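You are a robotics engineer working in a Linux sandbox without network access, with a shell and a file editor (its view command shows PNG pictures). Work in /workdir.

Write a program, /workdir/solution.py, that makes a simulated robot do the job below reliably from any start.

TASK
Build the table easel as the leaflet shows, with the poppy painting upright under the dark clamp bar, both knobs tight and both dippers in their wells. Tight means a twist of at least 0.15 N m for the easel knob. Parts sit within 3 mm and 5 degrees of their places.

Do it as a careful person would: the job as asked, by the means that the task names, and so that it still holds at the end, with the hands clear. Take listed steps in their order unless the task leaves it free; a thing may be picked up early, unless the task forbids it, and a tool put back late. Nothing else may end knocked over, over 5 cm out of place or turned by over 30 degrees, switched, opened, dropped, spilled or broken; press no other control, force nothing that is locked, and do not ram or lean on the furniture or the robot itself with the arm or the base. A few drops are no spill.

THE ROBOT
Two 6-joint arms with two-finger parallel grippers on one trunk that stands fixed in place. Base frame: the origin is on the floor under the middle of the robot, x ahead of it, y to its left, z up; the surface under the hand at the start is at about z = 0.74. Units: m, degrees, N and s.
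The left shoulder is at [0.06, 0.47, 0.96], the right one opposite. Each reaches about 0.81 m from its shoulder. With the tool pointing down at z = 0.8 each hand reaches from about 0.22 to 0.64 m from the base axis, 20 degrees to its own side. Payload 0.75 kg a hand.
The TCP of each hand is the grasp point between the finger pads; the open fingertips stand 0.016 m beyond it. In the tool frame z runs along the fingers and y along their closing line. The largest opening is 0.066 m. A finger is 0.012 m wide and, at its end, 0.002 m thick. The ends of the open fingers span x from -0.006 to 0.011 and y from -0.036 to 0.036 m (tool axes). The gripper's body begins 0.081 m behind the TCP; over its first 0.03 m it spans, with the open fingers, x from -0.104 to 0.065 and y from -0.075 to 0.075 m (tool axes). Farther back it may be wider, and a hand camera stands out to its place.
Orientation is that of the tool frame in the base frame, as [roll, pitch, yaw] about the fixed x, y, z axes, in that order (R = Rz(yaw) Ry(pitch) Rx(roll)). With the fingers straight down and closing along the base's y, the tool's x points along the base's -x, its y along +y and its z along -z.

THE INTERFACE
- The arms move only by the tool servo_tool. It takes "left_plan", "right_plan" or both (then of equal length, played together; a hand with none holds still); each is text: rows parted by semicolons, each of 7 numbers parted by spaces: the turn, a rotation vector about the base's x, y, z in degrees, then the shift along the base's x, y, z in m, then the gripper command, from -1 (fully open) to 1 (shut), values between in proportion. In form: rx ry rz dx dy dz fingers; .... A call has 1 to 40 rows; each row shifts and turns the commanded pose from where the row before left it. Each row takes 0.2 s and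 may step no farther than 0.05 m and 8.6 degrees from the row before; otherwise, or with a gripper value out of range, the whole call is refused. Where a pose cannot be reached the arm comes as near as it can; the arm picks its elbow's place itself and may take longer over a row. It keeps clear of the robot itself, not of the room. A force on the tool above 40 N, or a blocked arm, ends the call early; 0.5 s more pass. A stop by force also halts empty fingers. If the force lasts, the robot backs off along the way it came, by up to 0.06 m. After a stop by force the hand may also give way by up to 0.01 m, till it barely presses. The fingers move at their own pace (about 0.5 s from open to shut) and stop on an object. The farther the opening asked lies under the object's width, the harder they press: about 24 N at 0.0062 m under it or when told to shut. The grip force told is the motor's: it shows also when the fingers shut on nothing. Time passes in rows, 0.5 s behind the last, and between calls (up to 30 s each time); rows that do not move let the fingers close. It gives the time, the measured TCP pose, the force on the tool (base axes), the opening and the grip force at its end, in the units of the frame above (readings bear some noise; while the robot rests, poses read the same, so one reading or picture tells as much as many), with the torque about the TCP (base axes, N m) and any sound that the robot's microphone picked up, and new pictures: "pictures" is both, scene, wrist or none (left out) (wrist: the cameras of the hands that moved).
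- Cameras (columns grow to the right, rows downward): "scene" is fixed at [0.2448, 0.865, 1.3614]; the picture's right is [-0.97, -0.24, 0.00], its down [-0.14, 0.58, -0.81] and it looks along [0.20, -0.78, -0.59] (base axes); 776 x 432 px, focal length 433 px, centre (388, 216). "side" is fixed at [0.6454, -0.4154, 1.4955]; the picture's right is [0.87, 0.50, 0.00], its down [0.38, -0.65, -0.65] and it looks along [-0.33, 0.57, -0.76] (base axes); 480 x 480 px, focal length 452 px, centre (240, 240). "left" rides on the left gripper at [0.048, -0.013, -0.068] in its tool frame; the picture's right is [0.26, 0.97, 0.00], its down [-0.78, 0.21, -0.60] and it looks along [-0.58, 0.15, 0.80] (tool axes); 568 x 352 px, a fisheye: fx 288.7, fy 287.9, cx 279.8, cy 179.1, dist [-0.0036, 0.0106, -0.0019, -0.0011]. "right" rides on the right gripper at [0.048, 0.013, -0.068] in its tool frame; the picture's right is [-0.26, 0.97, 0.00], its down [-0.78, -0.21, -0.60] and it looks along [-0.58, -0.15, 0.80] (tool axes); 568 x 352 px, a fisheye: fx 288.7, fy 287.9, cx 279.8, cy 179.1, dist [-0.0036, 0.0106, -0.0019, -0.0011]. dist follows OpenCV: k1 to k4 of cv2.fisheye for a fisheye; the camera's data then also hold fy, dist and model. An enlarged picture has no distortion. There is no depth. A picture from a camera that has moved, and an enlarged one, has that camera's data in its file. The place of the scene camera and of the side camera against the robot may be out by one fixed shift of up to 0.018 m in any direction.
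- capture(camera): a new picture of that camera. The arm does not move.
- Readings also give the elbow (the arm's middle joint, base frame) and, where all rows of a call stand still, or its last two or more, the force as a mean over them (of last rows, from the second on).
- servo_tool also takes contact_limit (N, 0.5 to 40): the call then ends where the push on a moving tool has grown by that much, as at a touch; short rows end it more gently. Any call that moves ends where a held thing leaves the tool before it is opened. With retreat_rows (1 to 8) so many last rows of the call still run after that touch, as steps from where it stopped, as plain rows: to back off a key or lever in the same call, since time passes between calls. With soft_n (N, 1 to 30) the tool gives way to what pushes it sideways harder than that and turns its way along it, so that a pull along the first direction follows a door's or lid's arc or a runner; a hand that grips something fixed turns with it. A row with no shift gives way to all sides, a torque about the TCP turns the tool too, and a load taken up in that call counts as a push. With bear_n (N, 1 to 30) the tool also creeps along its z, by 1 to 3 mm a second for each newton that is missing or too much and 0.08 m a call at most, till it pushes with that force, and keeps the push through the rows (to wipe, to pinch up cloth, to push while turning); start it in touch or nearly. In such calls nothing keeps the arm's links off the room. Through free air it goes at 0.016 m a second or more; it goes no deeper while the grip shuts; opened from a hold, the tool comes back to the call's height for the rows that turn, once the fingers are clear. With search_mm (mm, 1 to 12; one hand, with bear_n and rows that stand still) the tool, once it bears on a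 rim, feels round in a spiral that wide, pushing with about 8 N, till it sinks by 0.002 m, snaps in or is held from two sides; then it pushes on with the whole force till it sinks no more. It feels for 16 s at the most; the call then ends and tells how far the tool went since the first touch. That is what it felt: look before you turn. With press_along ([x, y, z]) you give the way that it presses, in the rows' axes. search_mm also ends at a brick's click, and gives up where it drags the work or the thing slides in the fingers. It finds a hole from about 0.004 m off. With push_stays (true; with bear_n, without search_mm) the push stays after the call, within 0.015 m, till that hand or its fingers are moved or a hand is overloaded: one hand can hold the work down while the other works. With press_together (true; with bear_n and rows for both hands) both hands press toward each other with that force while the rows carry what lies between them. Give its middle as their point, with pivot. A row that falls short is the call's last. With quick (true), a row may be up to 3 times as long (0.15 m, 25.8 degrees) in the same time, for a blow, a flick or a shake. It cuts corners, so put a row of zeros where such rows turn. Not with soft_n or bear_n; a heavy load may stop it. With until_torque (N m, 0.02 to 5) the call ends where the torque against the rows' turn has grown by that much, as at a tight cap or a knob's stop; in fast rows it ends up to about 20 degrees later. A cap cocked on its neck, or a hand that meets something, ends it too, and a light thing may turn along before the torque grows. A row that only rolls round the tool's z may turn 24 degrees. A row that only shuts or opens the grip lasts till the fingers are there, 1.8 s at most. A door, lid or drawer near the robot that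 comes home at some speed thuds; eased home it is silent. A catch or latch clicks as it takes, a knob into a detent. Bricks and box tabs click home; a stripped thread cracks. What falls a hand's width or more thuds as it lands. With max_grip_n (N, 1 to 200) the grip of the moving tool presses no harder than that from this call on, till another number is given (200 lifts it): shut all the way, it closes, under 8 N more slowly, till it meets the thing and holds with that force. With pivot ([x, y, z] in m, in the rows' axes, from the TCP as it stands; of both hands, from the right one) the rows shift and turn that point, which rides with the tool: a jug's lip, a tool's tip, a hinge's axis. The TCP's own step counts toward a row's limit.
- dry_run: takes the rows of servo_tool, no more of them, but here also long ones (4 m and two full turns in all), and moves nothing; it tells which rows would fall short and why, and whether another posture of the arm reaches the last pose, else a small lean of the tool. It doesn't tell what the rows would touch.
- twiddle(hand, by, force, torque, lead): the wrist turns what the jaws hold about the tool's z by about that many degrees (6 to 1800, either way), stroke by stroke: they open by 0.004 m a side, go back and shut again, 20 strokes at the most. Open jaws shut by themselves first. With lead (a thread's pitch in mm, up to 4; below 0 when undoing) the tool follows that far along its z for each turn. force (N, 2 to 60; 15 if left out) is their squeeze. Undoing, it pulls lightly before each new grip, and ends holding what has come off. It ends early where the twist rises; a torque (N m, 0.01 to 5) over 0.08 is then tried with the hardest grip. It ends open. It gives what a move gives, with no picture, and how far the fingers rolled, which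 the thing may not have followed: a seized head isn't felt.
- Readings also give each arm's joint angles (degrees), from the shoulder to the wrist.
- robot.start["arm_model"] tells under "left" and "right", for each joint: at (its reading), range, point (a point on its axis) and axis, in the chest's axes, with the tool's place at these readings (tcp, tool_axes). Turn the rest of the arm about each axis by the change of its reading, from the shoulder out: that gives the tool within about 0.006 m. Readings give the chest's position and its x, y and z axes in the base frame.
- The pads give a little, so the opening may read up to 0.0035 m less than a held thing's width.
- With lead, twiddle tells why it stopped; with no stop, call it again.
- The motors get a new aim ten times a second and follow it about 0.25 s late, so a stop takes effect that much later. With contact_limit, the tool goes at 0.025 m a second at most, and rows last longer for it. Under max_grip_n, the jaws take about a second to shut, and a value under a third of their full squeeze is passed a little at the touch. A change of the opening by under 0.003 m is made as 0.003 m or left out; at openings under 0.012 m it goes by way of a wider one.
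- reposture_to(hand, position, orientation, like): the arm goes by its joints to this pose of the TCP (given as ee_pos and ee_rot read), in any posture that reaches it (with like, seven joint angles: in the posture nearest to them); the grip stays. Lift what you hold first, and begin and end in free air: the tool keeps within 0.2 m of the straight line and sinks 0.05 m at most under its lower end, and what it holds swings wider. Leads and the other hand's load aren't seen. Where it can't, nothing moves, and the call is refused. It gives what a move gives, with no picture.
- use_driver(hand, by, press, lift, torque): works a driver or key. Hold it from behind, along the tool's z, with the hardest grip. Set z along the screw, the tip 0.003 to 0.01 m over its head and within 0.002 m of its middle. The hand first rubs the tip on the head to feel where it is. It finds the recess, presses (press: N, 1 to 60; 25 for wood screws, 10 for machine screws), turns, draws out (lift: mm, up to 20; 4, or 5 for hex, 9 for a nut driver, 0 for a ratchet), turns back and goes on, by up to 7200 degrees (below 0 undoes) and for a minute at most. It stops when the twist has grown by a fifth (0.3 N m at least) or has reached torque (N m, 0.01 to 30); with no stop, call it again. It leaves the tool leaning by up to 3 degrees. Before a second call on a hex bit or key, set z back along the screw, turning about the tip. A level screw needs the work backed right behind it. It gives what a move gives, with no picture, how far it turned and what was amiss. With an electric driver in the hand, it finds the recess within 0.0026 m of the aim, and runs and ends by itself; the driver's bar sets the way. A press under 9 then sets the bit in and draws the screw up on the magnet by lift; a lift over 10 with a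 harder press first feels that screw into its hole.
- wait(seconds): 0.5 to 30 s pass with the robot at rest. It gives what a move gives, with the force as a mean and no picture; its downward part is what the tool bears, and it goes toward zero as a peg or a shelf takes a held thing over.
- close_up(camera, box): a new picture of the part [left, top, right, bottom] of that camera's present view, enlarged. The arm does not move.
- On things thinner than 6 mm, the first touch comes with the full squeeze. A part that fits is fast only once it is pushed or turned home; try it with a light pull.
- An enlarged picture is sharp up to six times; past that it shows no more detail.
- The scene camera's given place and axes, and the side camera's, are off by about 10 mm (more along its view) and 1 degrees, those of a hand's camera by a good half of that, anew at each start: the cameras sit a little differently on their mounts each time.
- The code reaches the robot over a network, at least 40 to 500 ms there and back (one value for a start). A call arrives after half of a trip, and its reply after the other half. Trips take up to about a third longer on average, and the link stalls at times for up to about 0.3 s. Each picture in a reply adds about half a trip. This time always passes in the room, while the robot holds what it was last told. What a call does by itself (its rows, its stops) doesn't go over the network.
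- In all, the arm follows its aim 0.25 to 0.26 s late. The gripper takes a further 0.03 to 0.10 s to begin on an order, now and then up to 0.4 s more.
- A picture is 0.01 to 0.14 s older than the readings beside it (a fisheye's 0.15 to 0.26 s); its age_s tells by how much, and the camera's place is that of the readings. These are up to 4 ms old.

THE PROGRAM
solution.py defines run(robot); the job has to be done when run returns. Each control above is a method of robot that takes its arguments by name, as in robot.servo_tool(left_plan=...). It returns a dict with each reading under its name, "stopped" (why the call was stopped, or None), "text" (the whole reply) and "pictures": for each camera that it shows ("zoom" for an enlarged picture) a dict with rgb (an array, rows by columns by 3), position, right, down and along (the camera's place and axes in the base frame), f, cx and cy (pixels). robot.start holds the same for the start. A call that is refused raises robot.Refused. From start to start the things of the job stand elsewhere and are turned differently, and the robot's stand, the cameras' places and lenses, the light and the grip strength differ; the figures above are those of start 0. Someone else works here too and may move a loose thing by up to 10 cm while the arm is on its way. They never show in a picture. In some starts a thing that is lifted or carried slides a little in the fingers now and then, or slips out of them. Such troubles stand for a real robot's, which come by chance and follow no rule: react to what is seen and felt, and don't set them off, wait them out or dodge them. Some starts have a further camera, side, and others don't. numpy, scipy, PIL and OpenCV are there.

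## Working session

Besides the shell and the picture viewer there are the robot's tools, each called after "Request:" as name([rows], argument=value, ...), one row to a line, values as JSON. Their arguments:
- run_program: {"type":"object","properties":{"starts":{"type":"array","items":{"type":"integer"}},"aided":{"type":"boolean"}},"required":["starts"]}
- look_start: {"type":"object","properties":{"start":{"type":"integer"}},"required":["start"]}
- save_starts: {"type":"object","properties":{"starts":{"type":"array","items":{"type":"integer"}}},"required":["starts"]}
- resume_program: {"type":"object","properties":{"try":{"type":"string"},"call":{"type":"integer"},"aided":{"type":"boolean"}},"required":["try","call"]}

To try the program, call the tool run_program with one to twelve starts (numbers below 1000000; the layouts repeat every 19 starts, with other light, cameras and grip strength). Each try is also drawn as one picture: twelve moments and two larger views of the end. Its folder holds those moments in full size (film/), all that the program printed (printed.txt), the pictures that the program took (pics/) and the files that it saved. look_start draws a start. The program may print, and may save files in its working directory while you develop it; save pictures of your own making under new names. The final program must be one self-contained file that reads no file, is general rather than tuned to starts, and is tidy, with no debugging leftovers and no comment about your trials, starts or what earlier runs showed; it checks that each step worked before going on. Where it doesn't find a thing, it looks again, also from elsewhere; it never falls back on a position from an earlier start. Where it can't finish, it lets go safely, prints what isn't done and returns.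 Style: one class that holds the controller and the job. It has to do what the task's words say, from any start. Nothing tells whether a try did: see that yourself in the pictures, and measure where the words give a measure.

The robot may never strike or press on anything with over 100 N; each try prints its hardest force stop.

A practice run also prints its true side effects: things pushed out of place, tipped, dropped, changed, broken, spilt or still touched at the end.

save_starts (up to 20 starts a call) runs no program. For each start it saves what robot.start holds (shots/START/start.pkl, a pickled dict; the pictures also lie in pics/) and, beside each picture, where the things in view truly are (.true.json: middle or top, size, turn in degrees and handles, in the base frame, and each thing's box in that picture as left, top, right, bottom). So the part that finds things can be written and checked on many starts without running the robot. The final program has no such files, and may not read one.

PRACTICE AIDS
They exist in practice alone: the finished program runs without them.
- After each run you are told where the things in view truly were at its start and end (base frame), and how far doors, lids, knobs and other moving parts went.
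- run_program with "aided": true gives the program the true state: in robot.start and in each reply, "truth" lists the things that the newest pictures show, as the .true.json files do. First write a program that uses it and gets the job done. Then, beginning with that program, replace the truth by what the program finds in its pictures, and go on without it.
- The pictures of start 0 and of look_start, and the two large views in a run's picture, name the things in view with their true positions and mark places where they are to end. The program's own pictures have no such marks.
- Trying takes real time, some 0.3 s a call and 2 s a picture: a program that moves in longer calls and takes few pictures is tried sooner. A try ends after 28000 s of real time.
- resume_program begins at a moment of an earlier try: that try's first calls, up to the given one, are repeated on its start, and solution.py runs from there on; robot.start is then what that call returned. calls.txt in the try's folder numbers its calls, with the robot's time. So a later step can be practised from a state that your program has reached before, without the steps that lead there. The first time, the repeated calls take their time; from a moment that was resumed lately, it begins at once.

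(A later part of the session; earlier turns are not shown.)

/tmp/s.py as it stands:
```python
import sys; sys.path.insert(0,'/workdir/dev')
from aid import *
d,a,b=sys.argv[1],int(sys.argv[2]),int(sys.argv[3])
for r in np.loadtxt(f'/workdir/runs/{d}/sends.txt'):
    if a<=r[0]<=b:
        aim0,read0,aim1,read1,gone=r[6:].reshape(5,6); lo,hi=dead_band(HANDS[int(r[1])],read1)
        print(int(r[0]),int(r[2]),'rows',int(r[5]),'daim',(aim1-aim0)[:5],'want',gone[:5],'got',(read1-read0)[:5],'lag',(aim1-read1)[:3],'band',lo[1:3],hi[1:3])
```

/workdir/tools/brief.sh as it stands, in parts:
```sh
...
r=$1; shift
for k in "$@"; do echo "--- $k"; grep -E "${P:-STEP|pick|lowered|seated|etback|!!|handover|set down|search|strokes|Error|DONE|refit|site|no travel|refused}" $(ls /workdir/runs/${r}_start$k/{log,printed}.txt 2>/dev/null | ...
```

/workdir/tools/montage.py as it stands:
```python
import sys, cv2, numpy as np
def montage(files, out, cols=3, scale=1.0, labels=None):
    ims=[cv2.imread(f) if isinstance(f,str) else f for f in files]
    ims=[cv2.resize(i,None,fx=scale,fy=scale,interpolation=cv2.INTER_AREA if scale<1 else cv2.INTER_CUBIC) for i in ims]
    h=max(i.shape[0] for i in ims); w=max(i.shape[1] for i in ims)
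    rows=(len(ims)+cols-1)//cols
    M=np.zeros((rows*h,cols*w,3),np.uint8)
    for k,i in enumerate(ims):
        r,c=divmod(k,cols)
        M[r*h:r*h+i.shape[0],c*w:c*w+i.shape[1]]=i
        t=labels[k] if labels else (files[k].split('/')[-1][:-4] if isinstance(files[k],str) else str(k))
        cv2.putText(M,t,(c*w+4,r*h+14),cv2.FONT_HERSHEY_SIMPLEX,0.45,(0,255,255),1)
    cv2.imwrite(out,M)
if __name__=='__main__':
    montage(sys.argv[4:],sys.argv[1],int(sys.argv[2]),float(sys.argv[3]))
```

Request:
run_program(starts=[155,174,156,162,152,153,154,157,159,167,169,158], aided=true)

```text
start 155: the program ran to its end; ended at 1837 s after 725 calls; force stops 0; side effects: none; picture: runs/059_start155/film.png
truly, at the start (base frame, m): easel base middle [0.57, 0.044, 0.773], turned 93.0 degrees; easel post middle [0.518, 0.404, 0.773], turned -93.0 degrees; water dipper middle [0.38, -0.173, 0.769], turned -87.0 degrees; easel post middle [0.515, 0.354, 0.773], turned -93.0 degrees; water dipper middle [0.377, -0.064, 0.76], turned 44.0 degrees; easel ledge middle [0.455, -0.215, 0.776], turned -87.0 degrees; poppy painting middle [0.632, -0.207, 0.824], turned -87.0 degrees; easel clamp bar middle [0.533, -0.211, 0.771], turned -87.0 degrees; easel head rail middle [0.511, 0.294, 0.772], turned -3.0 degrees; easel knob middle [0.471, 0.178, 0.754], turned 22.0 degrees; easel knob middle [0.617, 0.22, 0.758], turned -93.0 degrees; easel parts board middle [0.497, -0.213, 0.759], turned -87.0 degrees; easel parts board middle [0.512, 0.314, 0.752], turned -93.0 degrees
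truly, at the end (base frame, m): easel base middle [0.436, 0.049, 0.773], turned 30.0 degrees; easel post middle [0.139, 0.11, 0.054], turned 44.0 degrees; water dipper middle [0.38, -0.173, 0.769], turned -87.0 degrees; easel post middle [0.515, 0.354, 0.773], turned -93.0 degrees; water dipper middle [0.365, -0.268, 0.769], turned -35.0 degrees; easel ledge middle [0.455, -0.215, 0.776], turned -87.0 degrees; poppy painting middle [0.632, -0.207, 0.824], turned -87.0 degrees; easel clamp bar middle [0.533, -0.211, 0.771], turned -87.0 degrees; easel head rail middle [0.512, 0.295, 0.772], turned -3.0 degrees; easel knob middle [0.383, 0.311, 0.758], turned -136.0 degrees; easel knob middle [0.618, 0.22, 0.758], turned -93.0 degrees
the post 2 could not be seen in its place | the post 2 could not be seen in its place | the post 2 could not be seen in its place | the post 2 could not be seen in its place | the post 2 could not be seen in its place | the post 2 could not be seen in its place | NOT DONE fitting the post

start 174: the program ran to its end; ended at 2275 s after 1063 calls; force stops 0; side effects: none; picture: runs/059_start174/film.png
truly, at the start (base frame, m): easel base middle [0.57, 0.044, 0.773], turned 93.0 degrees; easel post middle [0.518, 0.404, 0.773], turned -93.0 degrees; water dipper middle [0.38, -0.173, 0.769], turned -87.0 degrees; easel post middle [0.515, 0.354, 0.773], turned -93.0 degrees; water dipper middle [0.377, -0.065, 0.76], turned 44.0 degrees; easel ledge middle [0.455, -0.215, 0.776], turned -87.0 degrees; poppy painting middle [0.632, -0.207, 0.824], turned -87.0 degrees; easel clamp bar middle [0.533, -0.211, 0.771], turned -87.0 degrees; easel head rail middle [0.511, 0.294, 0.772], turned -3.0 degrees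; easel knob middle [0.471, 0.178, 0.754], turned 22.0 degrees; easel knob middle [0.617, 0.22, 0.758], turned -93.0 degrees; easel parts board middle [0.512, 0.314, 0.752], turned -93.0 degrees; easel parts board middle [0.497, -0.213, 0.759], turned -87.0 degrees
truly, at the end (base frame, m): easel base middle [0.431, 0.012, 0.773], turned 90.0 degrees; easel post middle [0.401, -0.063, 0.896], turned 180.0 degrees; water dipper middle [0.506, 0.046, 0.769], turned -150.0 degrees; easel post middle [0.401, 0.086, 0.896], turned -90.0 degrees; water dipper middle [0.506, -0.023, 0.769], turned -170.0 degrees; easel ledge middle [0.423, 0.011, 0.815], turned 90.0 degrees; poppy painting middle [0.413, 0.012, 0.893], turned 90.0 degrees; easel clamp bar middle [0.391, 0.012, 0.971], turned 90.0 degrees; easel head rail middle [0.379, 0.012, 1.011], turned -91.0 degrees; easel knob middle [0.376, -0.063, 1.026], turned 63.0 degrees; easel knob middle [0.377, 0.086, 1.026], turned -50.0 degrees
ALL DONE

start 156: the program ran to its end; ended at 1999 s after 1124 calls; force stops 0; side effects: none; picture: runs/059_start156/film.png
truly, at the start (base frame, m): easel base middle [0.476, 0.006, 0.773], turned -95.0 degrees; easel post middle [0.455, 0.345, 0.773], turned -90.0 degrees; water dipper middle [0.545, -0.3, 0.769], turned -83.0 degrees; easel post middle [0.455, 0.295, 0.773], turned -90.0 degrees; water dipper middle [0.342, -0.278, 0.769], turned -99.0 degrees; easel ledge middle [0.411, -0.271, 0.776], turned -97.0 degrees; poppy painting middle [0.587, -0.292, 0.824], turned -97.0 degrees; easel clamp bar middle [0.489, -0.28, 0.771], turned -97.0 degrees; easel head rail middle [0.455, 0.235, 0.772], turned 0.0 degrees; easel knob middle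 [0.388, 0.141, 0.758], turned 106.0 degrees; easel knob middle [0.565, 0.167, 0.758], turned -90.0 degrees; easel parts board middle [0.453, -0.276, 0.759], turned -97.0 degrees; easel parts board middle [0.455, 0.255, 0.752], turned -90.0 degrees
truly, at the end (base frame, m): easel base middle [0.356, -0.031, 0.773], turned 91.0 degrees; easel post middle [0.327, -0.106, 0.896], turned -180.0 degrees; water dipper middle [0.43, 0.005, 0.769], turned 41.0 degrees; easel post middle [0.325, 0.043, 0.896], turned -179.0 degrees; water dipper middle [0.431, -0.066, 0.769], turned 53.0 degrees; easel ledge middle [0.348, -0.032, 0.815], turned 91.0 degrees; poppy painting middle [0.337, -0.03, 0.893], turned 91.0 degrees; easel clamp bar middle [0.316, -0.032, 0.971], turned 91.0 degrees; easel head rail middle [0.303, -0.031, 1.01], turned -89.0 degrees; easel knob middle [0.302, -0.107, 1.026], turned -166.0 degrees; easel knob middle [0.3, 0.043, 1.026], turned -99.0 degrees
the painting is not where it was seen | the painting is not where it was seen | the painting is not where it was seen | the painting is not where it was seen | ALL DONE

start 162: the program ran to its end; ended at 1676 s after 1031 calls; force stops 0; side effects: none; picture: runs/059_start162/film.png
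truly, at the start (base frame, m): easel base middle [0.502, -0.088, 0.773], turned -93.0 degrees; easel post middle [0.46, 0.306, 0.773], turned -89.0 degrees; water dipper middle [0.327, -0.276, 0.769], turned 1.0 degrees; easel post middle [0.461, 0.256, 0.773], turned -89.0 degrees; water dipper middle [0.346, -0.385, 0.769], turned -86.0 degrees; easel ledge middle [0.416, -0.334, 0.776], turned -86.0 degrees; poppy painting middle [0.592, -0.321, 0.824], turned -86.0 degrees; easel clamp bar middle [0.493, -0.328, 0.771], turned -86.0 degrees; easel head rail middle [0.462, 0.196, 0.772], turned 1.0 degrees; easel knob middle [0.493, 0.108, 0.758], turned 118.0 degrees; easel knob middle [0.573, 0.13, 0.758], turned -89.0 degrees; easel parts board middle [0.462, 0.216, 0.752], turned -89.0 degrees; easel parts board middle [0.457, -0.331, 0.759], turned -86.0 degrees
truly, at the end (base frame, m): easel base middle [0.395, -0.057, 0.773], turned 61.0 degrees; easel post middle [0.404, 0.023, 0.896], turned -119.0 degrees; water dipper middle [0.442, -0.124, 0.769], turned 27.0 degrees; easel post middle [0.332, -0.107, 0.896], turned 151.0 degrees; water dipper middle [0.477, -0.061, 0.769], turned -105.0 degrees; easel ledge middle [0.387, -0.053, 0.815], turned 61.0 degrees; poppy painting middle [0.379, -0.048, 0.893], turned 61.0 degrees; easel clamp bar middle [0.36, -0.037, 0.971], turned 61.0 degrees; easel head rail middle [0.349, -0.03, 1.01], turned -119.0 degrees; easel knob middle [0.311, -0.095, 1.026], turned 132.0 degrees; easel knob middle [0.383, 0.035, 1.026], turned -65.0 degrees
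ALL DONE

start 152: the program ran to its end; ended at 1752 s after 1024 calls; force stops 0; side effects: none; picture: runs/059_start152/film.png
truly, at the start (base frame, m): easel base middle [0.443, 0.13, 0.773], turned -85.0 degrees; easel post middle [0.405, 0.495, 0.773], turned -90.0 degrees; water dipper middle [0.284, -0.076, 0.769], turned -92.0 degrees; easel post middle [0.405, 0.445, 0.773], turned -90.0 degrees; water dipper middle [0.281, -0.166, 0.769], turned -92.0 degrees; easel ledge middle [0.356, -0.123, 0.776], turned -92.0 degrees; poppy painting middle [0.532, -0.129, 0.824], turned -92.0 degrees; easel clamp bar middle [0.475, -0.118, 0.764], turned -83.0 degrees; easel head rail middle [0.405, 0.385, 0.772], turned 0.0 degrees; easel knob middle [0.456, 0.314, 0.758], turned -57.0 degrees; easel knob middle [0.517, 0.289, 0.758], turned 86.0 degrees; easel parts board middle [0.398, -0.125, 0.759], turned -92.0 degrees; easel parts board middle [0.405, 0.405, 0.752], turned -90.0 degrees; easel leaflet middle [0.714, 0.199, 0.873], turned -96.0 degrees; red painting shirt middle [0.562, -0.387, 0.762], its own corners (two of the hem, then the upper outer ends) [[0.542, -0.429, 0.741], [0.576, -0.394, 0.762], [0.495, -0.471, 0.743], [0.636, -0.419, 0.741]], the middle of its top edge [0.484, -0.287, 0.744], 24% lying open
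truly, at the end (base frame, m): easel base middle [0.357, 0.151, 0.773], turned -74.0 degrees; easel post middle [0.406, 0.087, 0.896], turned -165.0 degrees; water dipper middle [0.277, 0.165, 0.769], turned 112.0 degrees; easel post middle [0.366, 0.231, 0.896], turned -165.0 degrees; water dipper middle [0.295, 0.098, 0.769], turned 146.0 degrees; easel ledge middle [0.365, 0.153, 0.815], turned -75.0 degrees; poppy painting middle [0.374, 0.157, 0.893], turned -74.0 degrees; easel clamp bar middle [0.395, 0.162, 0.971], turned -74.0 degrees; easel head rail middle [0.407, 0.166, 1.011], turned 105.0 degrees; easel knob middle [0.43, 0.093, 1.026], turned 18.0 degrees; easel knob middle [0.39, 0.238, 1.026], turned -20.0 degrees; easel parts board middle [0.405, 0.405, 0.752], turned -90.0 degrees
ALL DONE

start 153: the program ran to its end; ended at 2191 s after 1132 calls; force stops 0; side effects: none; picture: runs/059_start153/film.png
truly, at the start (base frame, m): easel base middle [0.513, 0.148, 0.773], turned -82.0 degrees; easel post middle [0.49, 0.511, 0.773], turned -82.0 degrees; water dipper middle [0.385, -0.093, 0.769], turned -84.0 degrees; easel post middle [0.497, 0.462, 0.773], turned -82.0 degrees; water dipper middle [0.394, -0.183, 0.769], turned -84.0 degrees; easel ledge middle [0.462, -0.131, 0.776], turned -84.0 degrees; poppy painting middle [0.638, -0.114, 0.824], turned -84.0 degrees; easel clamp bar middle [0.54, -0.123, 0.771], turned -84.0 degrees; easel head rail middle [0.505, 0.402, 0.772], turned 8.0 degrees; easel knob middle [0.545, 0.343, 0.758], turned -166.0 degrees; easel knob middle [0.623, 0.35, 0.758], turned -82.0 degrees; easel parts board middle [0.503, 0.422, 0.752], turned -82.0 degrees; easel parts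 board middle [0.504, -0.127, 0.759], turned -84.0 degrees
truly, at the end (base frame, m): easel base middle [0.438, 0.135, 0.773], turned 16.0 degrees; easel post middle [0.502, 0.184, 0.896], turned -164.0 degrees; water dipper middle [0.424, 0.054, 0.769], turned -171.0 degrees; easel post middle [0.358, 0.144, 0.896], turned -74.0 degrees; water dipper middle [0.492, 0.073, 0.769], turned -117.0 degrees; easel ledge middle [0.436, 0.143, 0.815], turned 16.0 degrees; poppy painting middle [0.434, 0.152, 0.893], turned 16.0 degrees; easel clamp bar middle [0.428, 0.173, 0.971], turned 16.0 degrees; easel head rail middle [0.423, 0.185, 1.011], turned 16.0 degrees; easel knob middle [0.352, 0.167, 1.026], turned 174.0 degrees; easel knob middle [0.495, 0.208, 1.026], turned -96.0 degrees
the dipper 2 is not where it was seen | the dipper 1 caught on its way down | the dipper 2 caught on its way down | ALL DONE

start 154: the program ran to its end; ended at 2410 s after 1146 calls; force stops 0; side effects: none; picture: runs/059_start154/film.png
truly, at the start (base frame, m): easel base middle [0.548, 0.116, 0.773], turned -94.0 degrees; easel post middle [0.549, 0.481, 0.773], turned -85.0 degrees; water dipper middle [0.426, -0.039, 0.769], turned 160.0 degrees; easel post middle [0.553, 0.432, 0.773], turned -85.0 degrees; water dipper middle [0.437, -0.159, 0.769], turned 147.0 degrees; easel ledge middle [0.511, -0.135, 0.776], turned -89.0 degrees; poppy painting middle [0.688, -0.131, 0.824], turned -89.0 degrees; easel clamp bar middle [0.623, -0.168, 0.768], turned 81.0 degrees; easel head rail middle [0.558, 0.372, 0.772], turned 5.0 degrees; easel knob middle [0.558, 0.322, 0.758], turned 116.0 degrees; easel knob middle [0.674, 0.314, 0.758],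 turned -85.0 degrees; easel parts board middle [0.557, 0.392, 0.752], turned -85.0 degrees; easel parts board middle [0.553, -0.134, 0.759], turned -89.0 degrees
truly, at the end (base frame, m): easel base middle [0.453, 0.14, 0.773], turned 1.0 degrees; easel post middle [0.527, 0.171, 0.896], turned -179.0 degrees; water dipper middle [0.42, 0.065, 0.769], turned 172.0 degrees; easel post middle [0.378, 0.17, 0.896], turned -89.0 degrees; water dipper middle [0.49, 0.068, 0.769], turned -125.0 degrees; easel ledge middle [0.453, 0.149, 0.815], turned 1.0 degrees; poppy painting middle [0.453, 0.159, 0.893], turned 0.0 degrees; easel clamp bar middle [0.453, 0.18, 0.971], turned 1.0 degrees; easel head rail middle [0.452, 0.193, 1.011], turned 1.0 degrees; easel knob middle [0.527, 0.196, 1.026], turned -154.0 degrees; easel knob middle [0.378, 0.194, 1.026], turned -36.0 degrees
the knob 2 caught on its way down | ALL DONE

start 157: the program ran to its end; ended at 2220 s after 1281 calls; force stops 0; side effects: none; picture: runs/059_start157/film.png
truly, at the start (base frame, m): easel base middle [0.57, 0.032, 0.773], turned -92.0 degrees; easel post middle [0.505, 0.395, 0.773], turned -90.0 degrees; water dipper middle [0.382, -0.166, 0.769], turned 64.0 degrees; easel post middle [0.505, 0.345, 0.773], turned -90.0 degrees; water dipper middle [0.396, -0.263, 0.769], turned -86.0 degrees; easel ledge middle [0.466, -0.213, 0.776], turned -86.0 degrees; poppy painting middle [0.643, -0.202, 0.824], turned -86.0 degrees; easel clamp bar middle [0.587, -0.195, 0.765], turned -98.0 degrees; easel head rail middle [0.505, 0.285, 0.772], turned 0.0 degrees; easel knob middle [0.387, 0.157, 0.749], turned -68.0 degrees; easel knob middle [0.615, 0.217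, 0.758], turned -90.0 degrees; easel parts board middle [0.508, -0.21, 0.759], turned -86.0 degrees; easel parts board middle [0.505, 0.305, 0.752], turned -90.0 degrees
truly, at the end (base frame, m): easel base middle [0.453, 0.074, 0.773], turned 0.0 degrees; easel post middle [0.378, 0.104, 0.896], turned 180.0 degrees; water dipper middle [0.419, 0.001, 0.769], turned -14.0 degrees; easel post middle [0.528, 0.104, 0.896], turned -180.0 degrees; water dipper middle [0.488, 0.001, 0.769], turned 108.0 degrees; easel ledge middle [0.453, 0.083, 0.815], turned 0.0 degrees; poppy painting middle [0.454, 0.092, 0.893], turned 0.0 degrees; easel clamp bar middle [0.453, 0.114, 0.971], turned 0.0 degrees; easel head rail middle [0.452, 0.126, 1.011], turned 1.0 degrees; easel knob middle [0.528, 0.129, 1.026], turned 18.0 degrees; easel knob middle [0.378, 0.129, 1.026], turned -129.0 degrees
the dipper 2 is not where it was seen | ALL DONE

start 159: the program ran to its end; ended at 2020 s after 1053 calls; force stops 0; side effects: none; picture: runs/059_start159/film.png
truly, at the start (base frame, m): easel base middle [0.482, 0.009, 0.773], turned 99.0 degrees; easel post middle [0.455, 0.345, 0.773], turned -90.0 degrees; water dipper middle [0.341, -0.151, 0.769], turned 15.0 degrees; easel post middle [0.455, 0.295, 0.773], turned -90.0 degrees; water dipper middle [0.326, -0.337, 0.769], turned 88.0 degrees; easel ledge middle [0.413, -0.255, 0.776], turned -90.0 degrees; poppy painting middle [0.59, -0.255, 0.824], turned -90.0 degrees; easel clamp bar middle [0.491, -0.255, 0.771], turned -90.0 degrees; easel head rail middle [0.455, 0.235, 0.772], turned 0.0 degrees; easel knob middle [0.335, 0.124, 0.754], turned 93.0 degrees; easel knob middle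 [0.565, 0.167, 0.758], turned -90.0 degrees; easel parts board middle [0.455, -0.255, 0.759], turned -90.0 degrees; easel parts board middle [0.455, 0.255, 0.752], turned -90.0 degrees; red painting shirt middle [0.612, -0.537, 0.762], its own corners (two of the hem, then the upper outer ends) [[0.592, -0.579, 0.741], [0.626, -0.544, 0.762], [0.545, -0.621, 0.743], [0.686, -0.569, 0.741]], the middle of its top edge [0.534, -0.437, 0.744], 24% lying open; easel leaflet middle [0.731, -0.018, 0.873], turned -90.0 degrees
truly, at the end (base frame, m): easel base middle [0.373, -0.012, 0.773], turned 90.0 degrees; easel post middle [0.343, -0.087, 0.896], turned -180.0 degrees; water dipper middle [0.447, 0.023, 0.769], turned 11.0 degrees; easel post middle [0.342, 0.062, 0.897], turned -180.0 degrees; water dipper middle [0.448, -0.046, 0.769], turned -35.0 degrees; easel ledge middle [0.364, -0.012, 0.815], turned 90.0 degrees; poppy painting middle [0.354, -0.012, 0.893], turned 90.0 degrees; easel clamp bar middle [0.332, -0.014, 0.971], turned 90.0 degrees; easel head rail middle [0.32, -0.014, 1.011], turned -90.0 degrees; easel knob middle [0.318, -0.088, 1.026], turned 22.0 degrees; easel knob middle [0.317, 0.061, 1.027], turned 161.0 degrees
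the knob 1 did not sit right | ALL DONE

start 167: the program ran to its end; ended at 2212 s after 1305 calls; force stops 8, the hardest at 40 N; side effects: none; picture: runs/059_start167/film.png
truly, at the start (base frame, m): easel base middle [0.578, 0.0, 0.773], turned -4.0 degrees; easel post middle [0.508, 0.346, 0.773], turned -88.0 degrees; water dipper middle [0.402, -0.171, 0.769], turned 44.0 degrees; easel post middle [0.51, 0.297, 0.773], turned -88.0 degrees; water dipper middle [0.392, -0.328, 0.769], turned -174.0 degrees; easel ledge middle [0.477, -0.279, 0.776], turned -91.0 degrees; poppy painting middle [0.654, -0.282, 0.824], turned -91.0 degrees; easel clamp bar middle [0.555, -0.28, 0.771], turned -91.0 degrees; easel head rail middle [0.512, 0.237, 0.772], turned 2.0 degrees; easel knob middle [0.388, 0.124, 0.755], turned -165.0 degrees; easel knob middle [0.624, 0.173, 0.758], turned -88.0 degrees; easel parts board middle [0.519, -0.28, 0.759], turned -91.0 degrees; easel parts board middle [0.511, 0.257, 0.752], turned -88.0 degrees
truly, at the end (base frame, m): easel base middle [0.446, -0.032, 0.773], turned 76.0 degrees; easel post middle [0.434, 0.047, 0.896], turned 166.0 degrees; water dipper middle [0.51, -0.083, 0.769], turned 59.0 degrees; easel post middle [0.399, -0.098, 0.896], turned 166.0 degrees; water dipper middle [0.527, -0.016, 0.769], turned 1.0 degrees; easel ledge middle [0.438, -0.031, 0.815], turned 76.0 degrees; poppy painting middle [0.428, -0.027, 0.893], turned 76.0 degrees; easel clamp bar middle [0.407, -0.023, 0.971], turned 76.0 degrees; easel head rail middle [0.395, -0.019, 1.01], turned -104.0 degrees; easel knob middle [0.375, -0.092, 1.026], turned 106.0 degrees; easel knob middle [0.41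, 0.053, 1.026], turned -60.0 degrees
the knob 2 is not where it was seen | the right arm found no clear way | the right arm found no clear way | the right arm found no clear way | the right arm found no clear way | the right arm found no clear way | the dipper 2 is not where it was seen | ALL DONE

start 169: the program ran to its end; ended at 1880 s after 1130 calls; force stops 0; side effects: none; picture: runs/059_start169/film.png
truly, at the start (base frame, m): easel base middle [0.492, 0.001, 0.773], turned 74.0 degrees; easel post middle [0.505, 0.345, 0.773], turned -90.0 degrees; water dipper middle [0.408, -0.171, 0.769], turned -8.0 degrees; easel post middle [0.505, 0.295, 0.773], turned -90.0 degrees; water dipper middle [0.415, -0.291, 0.769], turned 20.0 degrees; easel ledge middle [0.477, -0.276, 0.776], turned -88.0 degrees; poppy painting middle [0.653, -0.27, 0.824], turned -88.0 degrees; easel clamp bar middle [0.561, -0.269, 0.771], turned -71.0 degrees; easel head rail middle [0.505, 0.235, 0.772], turned 0.0 degrees; easel knob middle [0.501, 0.193, 0.758], turned 163.0 degrees; easel knob middle [0.615, 0.167, 0.758], turned -90.0 degrees; easel parts board middle [0.518, -0.275, 0.759], turned -88.0 degrees; easel parts board middle [0.505, 0.255, 0.752], turned -90.0 degrees
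truly, at the end (base frame, m): easel base middle [0.446, 0.004, 0.773], turned 75.0 degrees; easel post middle [0.398, -0.06, 0.896], turned 165.0 degrees; water dipper middle [0.527, 0.02, 0.769], turned 76.0 degrees; easel post middle [0.436, 0.084, 0.896], turned 165.0 degrees; water dipper middle [0.51, -0.048, 0.769], turned 121.0 degrees; easel ledge middle [0.438, 0.006, 0.815], turned 75.0 degrees; poppy painting middle [0.429, 0.009, 0.893], turned 75.0 degrees; easel clamp bar middle [0.407, 0.014, 0.971], turned 75.0 degrees; easel head rail middle [0.395, 0.017, 1.01], turned -105.0 degrees; easel knob middle [0.374, -0.054, 1.026], turned 132.0 degrees; easel knob middle [0.412, 0.09, 1.026], turned -35.0 degrees
the post 1 caught on its way down | the knob 2 caught on its way down | ALL DONE

start 158: the program ran to its end; ended at 2721 s after 1453 calls; force stops 0; side effects: none; picture: runs/059_start158/film.png
truly, at the start (base frame, m): easel base middle [0.53, 0.017, 0.773], turned -100.0 degrees; easel post middle [0.507, 0.356, 0.773], turned -88.0 degrees; water dipper middle [0.393, -0.149, 0.769], turned 20.0 degrees; easel post middle [0.509, 0.306, 0.773], turned -88.0 degrees; water dipper middle [0.377, -0.281, 0.769], turned -96.0 degrees; easel ledge middle [0.454, -0.243, 0.776], turned -96.0 degrees; poppy painting middle [0.63, -0.261, 0.824], turned -96.0 degrees; easel clamp bar middle [0.555, -0.278, 0.769], turned 87.0 degrees; easel head rail middle [0.51, 0.246, 0.772], turned 2.0 degrees; easel knob middle [0.538, 0.187, 0.758], turned -155.0 degrees; easel knob middle [0.623, 0.181, 0.758], turned -88.0 degrees; easel parts board middle [0.496, -0.248, 0.759], turned -96.0 degrees; easel parts board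 middle [0.51, 0.266, 0.752], turned -88.0 degrees
truly, at the end (base frame, m): easel base middle [0.435, 0.022, 0.773], turned -1.0 degrees; easel post middle [0.51, 0.051, 0.896], turned -91.0 degrees; water dipper middle [0.469, -0.052, 0.769], turned 92.0 degrees; easel post middle [0.361, 0.054, 0.896], turned 179.0 degrees; water dipper middle [0.398, -0.052, 0.769], turned -141.0 degrees; easel ledge middle [0.435, 0.03, 0.815], turned -1.0 degrees; poppy painting middle [0.434, 0.04, 0.893], turned -1.0 degrees; easel clamp bar middle [0.436, 0.062, 0.971], turned -1.0 degrees; easel head rail middle [0.435, 0.075, 1.011], turned -1.0 degrees; easel knob middle [0.361, 0.078, 1.026], turned -92.0 degrees; easel knob middle [0.511, 0.075, 1.026], turned -105.0 degrees
the knob 2 caught on its way down | the knob 2 and its place could not be seen together | the knob 2 and its place could not be seen together | the knob 2 is not where it was seen | the knob 2 is the other way round | ALL DONE
```

```bash
cd /workdir; sed -n '/STEP 4/,$p' runs/059_start155/log.txt | sed -E "s/'//g; s/ +/ /g" | cut -c1-190 | head -90; for k in 174 156 162 152 153 154 157 159 167 169 158; do echo -n "$k: "; grep LAT runs/059_start$k/log.txt | sed -E 's/.*LAT//' | tr '\n' ' '; echo; done
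```

```text
[89] STEP 4 clearing the knob 2 away
[89] pick knob 2 left skew 0 merit 0.04 [ 0. 10. 12.] [-0. -0.94 -0.34]
[94] hollow -0.02
[105] closed [-0.1 -0.2 0.3 -0.9 1.6 2.3] [-0.5 1.4 -1.1 -2.3 0.2 1.7] 26.6 26.6 marks 33
[108] load kept [-0.5 1.4 -1.1 -2.3 0.2 1.7] blur 1.2 26.6
[108] set down [528. 216. 762.] -104
[111] load kept [-0.5 1.4 -1.1 -2.3 0.2 1.7] blur 1.4 26.6
[118] hollow -0.04
[118] pick knob 2 left skew 0 merit 1.58 [ 2. 8. 17.] [-0.17 -0.62 -0.77]
[122] hollow -0.05
[131] closed [ 0.2 0. -0. -1.1 -0. -0.1] [ 0.2 0.3 0.2 -0.4 0.4 -1.1] 26.9 26.0 marks 22
[134] load kept [ 0.2 0.3 0.2 -0.4 0.4 -1.1] blur 1.3 26.9
[134] set down [379. 313. 749.] 160
[137] load kept [ 0.2 0.3 0.2 -0.4 0.4 -1.1] blur 1.5 26.9
[144] hollow -0.14
== s4 call 144 t=308 cpu=80
[144] STEP 5 standing the base
[144] site [432. 52.] 30 [-52.7, -26.8, -26.4, -26.8, -26.8, -9.1, -8.7, -9.0, -9.3, -9.1, -27.3, -9.5, -20.3, -9.3, -27.5] cpu 77
[144] pick base left skew 0 merit 2.05 [ 75. -17. 19.] [-0. -0.5 -0.87]
[155] closed [ 0.2 -0. 0.1 0.9 -0.4 -0.6] [ 0.2 -0.3 0.1 0.6 0.1 -1.2] 31.7 26.2 marks 109
[158] load MOVED [ 0.2 0.6 -0. 0.4 0.1 -1.2] blur 2.4 31.7
[161] load kept [ 0.2 0.6 -0. 0.4 0.1 -1.2] blur 2.6 31.7
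[161] set down [432. 52. 740.] 30
[165] load kept [ 0.2 0.6 -0. 0.4 0.1 -1.2] blur 2.7 31.7
== s5 call 171 t=389 cpu=160
[171] STEP 6 fitting the post
[171] pick post 2 left skew 0 merit 2.88 [ -0. 5. 130.] [ 0. -0.94 -0.34]
[183] closed [-0.1 0. 0.2 -0.9 -0.5 -1.1] [ 0.1 0. 0.1 -0.8 0.1 -1.4] 14.9 26.0 marks None
[186] load meas [ 0.3 0.8 0.1 -1. 0.1 -1.1] blur 6.5 14.9
[192] seek load False 0.51 near 0.51 [ 0. 0. 0. -0. -0. 0.]
[196] load meas [-0. -0. 0.2 -1.1 0.1 -0.3] blur 7.7 14.9
[200] load meas [-0.3 0.1 0.1 -0.1 0.2 0.3] blur 2.1 14.9
[204] inspect True [ 0.4 0.9 -0.8] [0.88 1. 0.79] [base 0.98, post 2 0.78, post 2 0.76]
[207] inspect True [-0.4 -0.3 -0.8] [0.41 0.56 0.67] [base 0.95, post 2 1.00]
[210] load meas [-0.4 -0. 0. -0.8 0.1 -0.2] blur 3.1 15.6
[220] came 13 [-0. -0.1 0.1 -0.1 0.9 -0.1]
[221] slid 34 [-0.3 -0.1 0.1 0.1 -3.4 1.9] [-4.7, 7.4, 2.7]
[222] slid 28 [-0.3 -0.5 -0.3 1.5 -3.4 5.4] [-1.6, 2.3, 5.1]
[228] wiggled 6 [ 0.3 -0.2 -4.1 1. -1.6 30.3]
[230] load meas [-0.5 0. 0.1 -0.7 0.1 -0.4] blur 4.6 15.6
[231] slid 18 [-0.4 -0.3 -0.1 1.8 -4.1 7.4] [-3.8, 8.6, 4.2]
[232] slid 8 [-0.3 -0.4 -0.1 2. -2.7 6.2] [-1.2, 3.1, 6.3]
[233] slid -1 [-0.6 -0.5 -0.2 2. -5.3 7.9] [-2.6, 4.3, 6.1]
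[235] load meas [-0.5 0. 0.1 -0.6 0.1 -0.8] blur 5.5 15.6
[236] slid 0 [-0.3 -0.4 -0.2 1.2 -3.2 4.3] [-1.6, 2.9, 5.1]
[237] slid -4 [-0.4 -0.5 -0.3 1.7 -3.3 6.7] [-0.6, 0.4, 5.3]
[237] lowered [-0.4 -0.5 -0.3 1.7 -3.3 2.4] [-0.6, 0.4, 5.3]
 !! call 241 servo_tool None [heard: thud, thud]
[244] inspect False [-0. 0. 0.] [0.56 0.96 2.32] [base 0.97, post 2 0.17, post 2 0.22]
[247] inspect False [ 0. -0. -0.] [0.56 0.96 2.32] [base 1.00, post 2 0.04, post 2 0.07]
[250] inspect False [0. 0. 0.] [0.56 0.96 2.32] [base 0.95, post 2 0.00, post 2 0.14]
[253] inspect False [-0. -0. 0.] [0.56 0.96 2.32] [base 0.96, post 2 0.03, post 2 0.12]
[256] inspect False [ 0. 0. -0.] [0.56 0.96 2.32] [base 1.00, post 2 0.14, post 2 0.39]
Setback: the post 2 could not be seen in its place
[272] search [post 2]
[272] found post 2 0.23 askew [171. 215. 751.] up [ 0.11 0.99 -0.06] yaw -93 6
[339] searched; lost {post 2}
[342] inspect False [-0. -0. 0.] [0.6 1.07 2.15] [base 0.94, post 2 0.12, post 2 0.12]
[345] inspect False [ 0. 0. -0.] [0.6 1.07 2.15] [base 1.00, post 2 0.00, post 2 0.48]
[348] inspect False [0. 0. 0.] [0.6 1.07 2.15] [base 0.92, post 2 0.09, post 2 0.09]
[351] inspect False [ 0. -0. 0.] [0.6 1.07 2.15] [base 0.96, post 2 0.00, post 2 0.00]
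[354] inspect False [-0. -0. 0.] [0.6 1.07 2.15] [base 0.85, post 2 0.04, post 2 0.07]
Setback: the post 2 could not be seen in its place
[370] search [post 2]
[370] found post 2 0.21 askew [753. 641. 747.] up [-0.23 0.97 0.05] yaw -22 6
[384] found post 2 0.19 [167. 215. 748.] up [0. 1. 0.] yaw -90 10
[430] searched; lost {post 2}
[433] inspect False [-0. 0. 0.] [0.64 1.17 2.19] [base 0.98, post 2 0.00, post 2 0.21]
[436] inspect False [ 0. -0. 0.] [0.64 1.17 2.19] [base 0.96, post 2 0.00, post 2 0.02]
[439] inspect False [0. 0. 0.] [0.64 1.17 2.19] [base 0.98, post 2 0.04, post 2 0.25]
[442] inspect False [0. 0. 0.] [0.64 1.17 2.19] [base 0.92, post 2 0.00, post 2 0.08]
[445] inspect False [ 0. -0. 0.] [0.64 1.17 2.19] [base 0.98, post 2 0.04, post 2 0.11]
Setback: the post 2 could not be seen in its place
[461] search [post 2]
[461] found post 2 0.22 askew [786. 633. 746.] up [-0.2 0.98 0.03] yaw -25 6
[476] found post 2 0.22 askew [169. 215. 749.] up [-0.04 1. 0.03] yaw 89 10
[525] searched; lost {post 2}
[528] inspect False [0. 0. 0.] [0.68 1.26 2.22] [base 0.94, post 2 0.06, post 2 0.09]
[531] inspect False [0. 0. 0.] [0.68 1.26 2.22] [base 0.96, post 2 0.00, post 2 0.06]
[534] inspect False [-0. -0. 0.] [0.68 1.26 2.22] [base 0.95, post 2 0.04, post 2 0.05]
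[537] inspect False [0. 0. 0.] [0.68 1.26 2.22] [base 0.97, post 2 0.02, post 2 0.14]
[540] inspect False [ 0. -0. 0.] [0.68 1.26 2.22] [base 0.94, post 2 0.02, post 2 0.03]
Setback: the post 2 could not be seen in its place
[556] search [post 2]
[556] found post 2 0.23 [167. 215. 748.] up [0. 1. 0.] yaw 92 6
[617] searched; lost {post 2}
[620] inspect False [0. 0. 0.] [0.71 1.35 2.26] [base 0.89, post 2 0.07, post 2 0.09]
[623] inspect False [-0. 0. 0.] [0.71 1.35 2.26] [base 0.90, post 2 0.00, post 2 0.00]
[626] inspect False [ 0. -0. -0.] [0.71 1.35 2.26] [base 0.93, post 2 0.08, post 2 0.12]
[629] inspect False [-0. 0. 0.] [0.71 1.35 2.26] [base 0.94, post 2 0.05, post 2 0.00]
174:  0.9  0.9  0.9  0.8  0.8  0.8  0.8 
156:  2.0  2.0  2.0  1.0  2.2  2.2  2.2 
162:  -0.1  -0.1  -0.6  0.3  -0.1  0.4  0.4 
152:  -1.0  -1.0  -1.0  -0.5  -1.5  -1.4  -1.4 
153:  0.0  0.1  0.0  0.7  0.7  0.5  0.5 
154:  0.1  0.1  0.2  0.1  0.0  0.1  0.2 
157:  -1.0  0.0  0.1  1.1  0.9  0.9  1.0 
159:  0.8  0.8  0.9  0.8  0.0  0.1  0.1  0.1 
167:  1.2  1.5  1.5  1.6  1.5  1.5  1.5 
169:  -0.0  0.2  0.2  1.5  0.6  0.6  0.6 
158:  -2.0  -2.0  -1.0  -1.0  -1.4  -1.3  -1.3 
```

```bash
cd /workdir; sed -n '/STEP 5/,/STEP 6/p' runs/059_start167/log.txt | sed -E "s/'//g; s/ +/ /g; s/\(the readings.*//" | cut -c1-170; sed -n '/STEP 9/,/STEP 10/p' runs/059_start156/log.txt | sed -E "s/'//g; s/ +/ /g" | cut -c1-170 | head -50
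```

```text
[142] STEP 5 standing the base
[142] site [441. -37.] 75 [-52.5, -7.3, -8.4, -8.2, -20.2, -25.5, -7.9, -8.0, -26.1, -20.2, -7.8, -20.2, -9.4, -20.2, -7.9] cpu 59
[142] pick base right skew 0 merit 1.51 [-75. -24. 23.] [-0. 0.34 -0.94]
[155] closed [-0.1 0.3 -0. 0.8 0.6 -1.3] [-0.2 0. 0.2 0.8 -0.1 -2. ] 31.6 32.8 marks 44
[158] load MOVED [-0.2 -1. 0.1 1. -0.1 -1.9] blur 2.1 31.6
[161] load kept [-0.2 -1. 0.1 1. -0.1 -1.9] blur 2.2 31.6
[164] load kept [-0.2 -1. 0.1 1. -0.1 -1.9] blur 2.4 31.6
[164] set down [441. -37. 740.] 75
 !! call 165 servo_tool stopped in row 11 (right hand): the force on the tool passed its limit at 40 N 
 !! call 167 servo_tool stopped in row 7 (right hand): the force on the tool passed its limit at 40 N 
[168] no travel right [ 42. 63. 35. 14. 72. -46.] [ 37. 53. 55. 15. 83. -131.] [30. 24.]
Setback: the right arm found no clear way
[175] seek load False 0.56 near 0.56 [ 0. 0. 0. 0. -0. -0.]
[187] search []
[187] searched; lost set()
[187] set down [441. -37. 740.] 75
 !! call 188 servo_tool stopped in row 9 (right hand): the arm was blocked; the commanded pose is now the measured one []
 !! call 190 servo_tool stopped in row 7 (right hand): the force on the tool passed its limit at 40 N 
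[191] no travel right [ 42. 64. 37. 15. 71. -46.] [ 37. 53. 55. 15. 83. -131.] [11. 24.]
Setback: the right arm found no clear way
[198] seek load False 0.58 near 0.58 [ 0. 0. 0. 0. -0. -0.]
[210] search []
[210] searched; lost set()
[210] set down [441. -37. 740.] 75
 !! call 211 servo_tool stopped in row 15 (right hand): the force on the tool passed its limit at 40 N 
 !! call 213 servo_tool stopped in row 10 (right hand): the force on the tool passed its limit at 40 N 
[214] no travel right [ 42. 63. 34. 13. 77. -44.] [ 37. 53. 55. 15. 83. -131.] [18. 24.]
Setback: the right arm found no clear way
[221] seek load False 0.56 near 0.56 [ 0. 0. 0. 0. 0. -0.]
[233] search []
[233] searched; lost set()
[233] set down [441. -37. 740.] 75
 !! call 234 servo_tool stopped in row 12 (right hand): the force on the tool passed its limit at 40 N 
 !! call 236 servo_tool stopped in row 9 (right hand): the force on the tool passed its limit at 40 N 
[237] no travel right [ 42. 62. 40. 15. 75. -57.] [ 37. 53. 55. 15. 83. -131.] [ 2. 24.]
Setback: the right arm found no clear way
[244] seek load False 0.56 near 0.56 [ 0. 0. 0. 0. -0. -0.]
[256] search []
[256] searched; lost set()
[256] set down [441. -37. 740.] 75
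 !! call 257 servo_tool stopped in row 12 (right hand): the force on the tool passed its limit at 40 N 
 !! call 259 servo_tool stopped in row 25 (right hand): the arm was blocked; the commanded pose is now the measured one []
[260] no travel right [ 40. 56. 47. 15. 77. -105.] [ 37. 53. 55. 15. 83. -131.] [30. 24.]
Setback: the right arm found no clear way
[267] seek load False 0.57 near 0.57 [ 0. 0. 0. -0. -0. -0.]
[269] unregistered scene 269
[279] search []
[279] searched; lost set()
[279] set down [441. -37. 740.] 75
[282] load meas [ 0.4 3.2 0.3 2.6 -0.1 -0.6] blur 1.6 31.6
[284] settle base True 2 made good 7.6 [-0. -0.2 0.2 -0.4 -0.1 0.1]
== s5 call 289 t=522 cpu=162
[289] STEP 6 fitting the post
[334] STEP 9 fitting the painting
[334] pick painting right skew -10 merit 2.65 [ 3. -0. 146.] [ 0. 0. -1.]
Setback: the painting is not where it was seen
[355] search [painting]
[355] found painting 0.72 [ 590. -286. 824.] up [ 0. -0. 1.] yaw -97 6
[370] searched; lost set()
[370] pick painting right skew -10 merit 2.26 [ 3. -0. 146.] [ 0. 0. -1.]
Setback: the painting is not where it was seen
[391] search [painting]
[391] found painting 0.67 [ 590. -288. 824.] up [ 0. -0. 1.] yaw -96 6
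[407] searched; lost set()
[407] pick painting right skew -10 merit 1.88 [ 3. -0. 146.] [ 0. 0. -1.]
Setback: the painting is not where it was seen
[428] search [painting]
[428] found painting 0.67 [ 590. -288. 824.] up [ 0. -0. 1.] yaw -96 6
[443] searched; lost set()
[443] pick painting right skew -10 merit 1.48 [ 3. -0. 146.] [ 0. 0. -1.]
Setback: the painting is not where it was seen
[464] search [painting]
[464] found painting 0.73 [ 590. -287. 824.] up [ 0. -0. 1.] yaw -97 6
[479] searched; lost set()
[479] pick painting right skew 10 merit 1.15 [-19. 0. 145.] [ 0.17 -0. -0.98]
[485] settle right True 2 made good 5.4 [-0.2 0.1 0. 0.4 -0.3 -0.3]
[490] settle right True 3 made good 5.5 [-0.1 0.4 0.1 0.7 -0. -0.3]
[495] seek load False 0.28 near 0.21 [ 0. 0. 0. 0. -0. -0.]
[495] closed [-9.9 -0.3 -0.2 -0.7 -1.7 0.4] [-8.1 -0.3 -0. -0.7 -1.4 0.5] 4.8 8.1 marks None
[499] closed [-8.1 -0.3 -0. -0.7 -1.4 0.5] [ 0.2 -0.7 -0. -0.7 0. 0.5] 3.2 24.7 marks 16
[499] load meas [ 0.2 -0.7 -0. -0.7 0. 0.5] blur 6.1 3.2
[502] load meas [ 0.2 -1.4 -0.1 -0.6 0. 0.4] blur 8.2 3.2
[504] seek load False 0.45 near 0.42 [ 0. 0. 0. -0. 0. 0.]
[513] load meas [ 0. -1.1 0.1 -0.4 -0.2 0.5] blur 2.2 3.2
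[515] load kept [ 0. -1.1 0.1 -0.4 -0.2 0.5] blur 6.8 3.2
[518] inspect True [-0.5 0. 0.9] [0.85 0.42 1.32] [base 0.91, ledge 1.00, painting 1.00]
[521] inspect True [ 0.1 -0.1 1.1] [0.48 0.39 0.49] [base 0.96, ledge 0.93, post 1 0.75, painting 0.98]
[523] load kept [-0.1 -1.3 0.1 -0.9 -0.2 0.5] blur 3.2 3.2
[528] came 7 [ 0.1 0.1 -0.1 -0.2 0.7 -1.1]
[529] slid 8 [ 0.1 0. -0.1 -0.4 0.4 -0.4] [0.9, 0.9, 1.8]
[530] slid -1 [-0.1 -0.1 -0.2 0.2 -1.8 1.9] [0.4, -0.1, 11.6]
[536] load MOVEDmeas [ 0.9 -1.5 -0. -1.5 -0.1 1. ] blur 3.9 3.2
[536] lowered [ 0.6 -0.1 0.2 0. -0.1 0.2] [0.0, 0.2, 11.2]
[543] inspect True [ 0.9 -0. 0.1] [0.74 0.43 1.16] [base 0.98, ledge 1.00, painting 0.96]
[543] seated True [-0.4 -0. 0.1 0.9 -0. 0.2] | true z post 896 dipp 769 post 896 dipp 769 ledg 815 pain 893 LAT 2.0
== s9 call 543 t=950 cpu=184
[543] STEP 10 fitting the clamp bar
```

```bash
cd /workdir; d=runs/059_start155; ls $d/v0{19,20,21,22,23,24}*.jpg | tr '\n' ' '; python3 tools/montage.py view/a.png 3 0.9 $d/v0200* $d/v0204* $d/v0207* $d/v0210* $d/v0230* $d/v0235* $d/v0244*; python3 /tmp/s.py 059_start155 216 241 | cut -c1-200; d=runs/059_start156; ls $d/v03[3-9]*.jpg | tr '\n' ' '
```

```text
runs/059_start155/v0190_scene.jpg runs/059_start155/v0192_side.jpg runs/059_start155/v0196_left.jpg runs/059_start155/v0198_left.jpg runs/059_start155/v0200_scene.jpg runs/059_start155/v0204_right.jpg runs/059_start155/v0207_right.jpg runs/059_start155/v0210_left.jpg runs/059_start155/v0230_left.jpg runs/059_start155/v0235_left.jpg runs/059_start155/v0244_right.jpg runs/059_start155/v0247_right.jpg 216 0 rows 6 daim [ 0.03 -3.6   0.37  0.43  0.07] want [ 0.03 -1.7   0.35  0.43  0.07] got [ 0.02 -1.06  0.11  0.54  0.02] lag [ 0.1  -2.65  0.33] band [-2.01 -0.7 ] [0.  0.1]
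217 0 rows 1 daim [ 0.   -0.2   0.14 -0.32 -0.04] want [ 0.   -0.2   0.14 -0.19 -0.04] got [ 0.01 -0.34  0.23 -0.09 -0.02] lag [ 0.09 -1.87  0.01] band [-2.01 -0.7 ] [0.  0.1]
218 0 rows 3 daim [ 0.    2.46 -0.9  -0.17 -0.14] want [-0.01  0.59 -0.19 -0.17 -0.11] got [-0.01  0.01 -0.07 -0.28 -0.26] lag [ 0.1   0.58 -0.82] band [-2.01 -0.7 ] [0.  0.1]
219 0 rows 3 daim [ 0.    0.96 -0.22  0.05  0.37] want [ 0.    0.96 -0.22  0.05  0.07] got [ 0.02  0.7  -0.02 -0.05 -0.01] lag [ 0.08  0.26 -0.9 ] band [-2.01 -0.7 ] [0.  0.1]
220 0 rows 2 daim [-0.02  0.58 -0.28  0.04  0.02] want [-0.02  0.58 -0.29  0.05  0.02] got [ 0.02  0.51 -0.03 -0.01  0.1 ] lag [ 0.04  0.07 -0.95] band [-2.01 -0.7 ] [0.  0.1]
221 1 rows 2 daim [-0.04  0.53 -0.38 -0.02 -0.54] want [-0.04  0.53 -0.38 -0.02 -0.17] got [-0.02  0.76 -1.31  0.12  0.09] lag [ 0.02 -0.23  0.23] band [-2.02 -0.7 ] [0.  0.1]
222 1 rows 3 daim [-0.02  0.78  0.57 -0.36 -0.14] want [-0.02  0.55  0.7  -0.26 -0.4 ] got [ 0.    0.31  0.31 -0.74 -0.19] lag [0.   0.24 0.49] band [-2.02 -0.7 ] [0.  0.1]
223 1 rows 6 daim [-0.03  1.07 -3.15  1.68  2.27] want [-0.01  1.07 -2.34  1.44  1.82] got [ 0.02  1.1  -2.11  1.54  1.78] lag [-0.05  0.21 -0.55] band [-2.04 -0.7 ] [0.  0.1]
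224 1 rows 6 daim [-0.04 -3.09  3.15 -1.68 -2.27] want [-0.   -1.07  2.34 -1.44 -1.82] got [-0.03 -1.04  2.41 -1.4  -1.9 ] lag [-0.06 -1.84  0.19] band [-2.02 -0.7 ] [0.  0.1]
225 1 rows 5 daim [-0.04 -1.01  2.27 -1.52 -1.79] want [-0.02 -1.03  2.27 -1.52 -1.79] got [-0.02 -0.64  1.44 -1.16 -1.36] lag [-0.08 -2.21  1.02] band [-2.01 -0.7 ] [0.  0.1]
226 1 rows 6 daim [ 0.01  3.04 -3.08  1.76  2.24] want [ 0.02  1.03 -2.27  1.52  1.79] got [ 0.    0.78 -1.77  1.28  1.41] lag [-0.07  0.05 -0.29] band [-2.02 -0.7 ] [0.  0.1]
227 1 rows 11 daim [-0.03  2.17 -4.76  2.8   3.68] want [-0.04  2.18 -4.77  2.8   3.68] got [-0.04  2.18 -4.81  2.79  3.57] lag [-0.06  0.04 -0.24] band [-2.06 -0.7 ] [0.  0.1]
228 1 rows 21 daim [-0.02 -6.19 10.04 -6.16 -7.68] want [-0.07 -4.2   9.24 -5.92 -7.23] got [-0.07 -4.06  9.02 -5.69 -7.08] lag [-0.01 -2.09  0.78] band [-1.99 -0.7 ] [0.  0.1]
231 1 rows 6 daim [ 0.26  5.36 -5.69  3.07  3.75] want [ 0.1   3.31 -4.32  2.92  3.2 ] got [ 0.01  2.85 -4.93  2.78  3.43] lag [ 0.24  0.46 -0.09] band [-2.03 -0.7 ] [0.  0.1]
232 1 rows 6 daim [-0.01  1.36  0.28 -0.2  -0.67] want [ 0.09  1.83  0.09 -0.06 -0.44] got [ 0.03  1.35 -0.05 -0.43 -0.23] lag [0.2  0.47 0.24] band [-2.03 -0.7 ] [0.  0.1]
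233 1 rows 7 daim [ 0.    1.26 -1.32 -0.17 -0.18] want [ 0.05  1.72 -0.39  0.21 -0.4 ] got [ 0.03  1.26 -0.88 -0.27 -0.16] lag [ 0.17  0.47 -0.2 ] band [-2.04 -0.7 ] [0.  0.1]
236 1 rows 4 daim [-0.04 -0.19  0.87  0.01  0.  ] want [-0.03  0.24  0.59  0.48 -0.19] got [-0.01  0.04  0.26  0.08 -0.04] lag [0.14 0.2  0.43] band [-2.03 -0.7 ] [0.  0.1]
237 1 rows 5 daim [-0.02  0.66 -0.29 -0.09 -0.09] want [-0.02  0.85  0.03  0.31 -0.24] got [ 0.01  0.31  0.03 -0.28 -0.07] lag [0.11 0.55 0.11] band [-2.03 -0.7 ] [0.  0.1]
238 1 rows 1 daim [ 0.   -0.55 -0.01 -0.59  0.17] want [0. 0. 0. 0. 0.] got [ 0.03  0.08  0.   -0.09 -0.01] lag [ 0.08 -0.08  0.1 ] band [-2.03 -0.7 ] [0.  0.1]
239 1 rows 2 daim [0. 0. 0. 0. 0.] want [0. 0. 0. 0. 0.] got [ 0.01  0.06 -0.03 -0.05 -0.01] lag [ 0.07 -0.14  0.13] band [-2.03 -0.7 ] [0.  0.1]
240 0 rows 10 daim [ 5.38 -3.93  0.5   2.7   5.17] want [ 5.3  -2.04 -0.03  2.84  4.75] got [ 5.28 -1.16  0.01  2.54  5.  ] lag [ 0.17 -2.91  0.62] band [-2.03 -0.7 ] [0.  0.1]
241 0 rows 31 daim [-60.56 -69.98  19.51  74.05   8.12] want [-71.74 -70.76  24.55  74.04  -3.01] got [-60.58 -70.04  16.98  74.78  10.21] lag [ 0.17 -1.97  2.63] band [-1.25 -0.7 ] [0.  0.1]
runs/059_start156/v0334_right.jpg runs/059_start156/v0338_right.jpg runs/059_start156/v0345_scene.jpg runs/059_start156/v0347_scene.jpg runs/059_start156/v0349_scene.jpg runs/059_start156/v0351_side.jpg runs/059_start156/v0353_side.jpg runs/059_start156/v0355_side.jpg runs/059_start156/v0358_left.jpg runs/059_start156/v0361_left.jpg runs/059_start156/v0366_right.jpg runs/059_start156/v0369_right.jpg runs/059_start156/v0374_right.jpg runs/059_start156/v0381_scene.jpg runs/059_start156/v0383_scene.jpg runs/059_start156/v0385_scene.jpg runs/059_start156/v0387_side.jpg runs/059_start156/v0389_side.jpg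 runs/059_start156/v0391_side.jpg runs/059_start156/v0394_left.jpg runs/059_start156/v0397_left.jpg ls: cannot access 'runs/059_start155/v022*.jpg': No such file or directory
```

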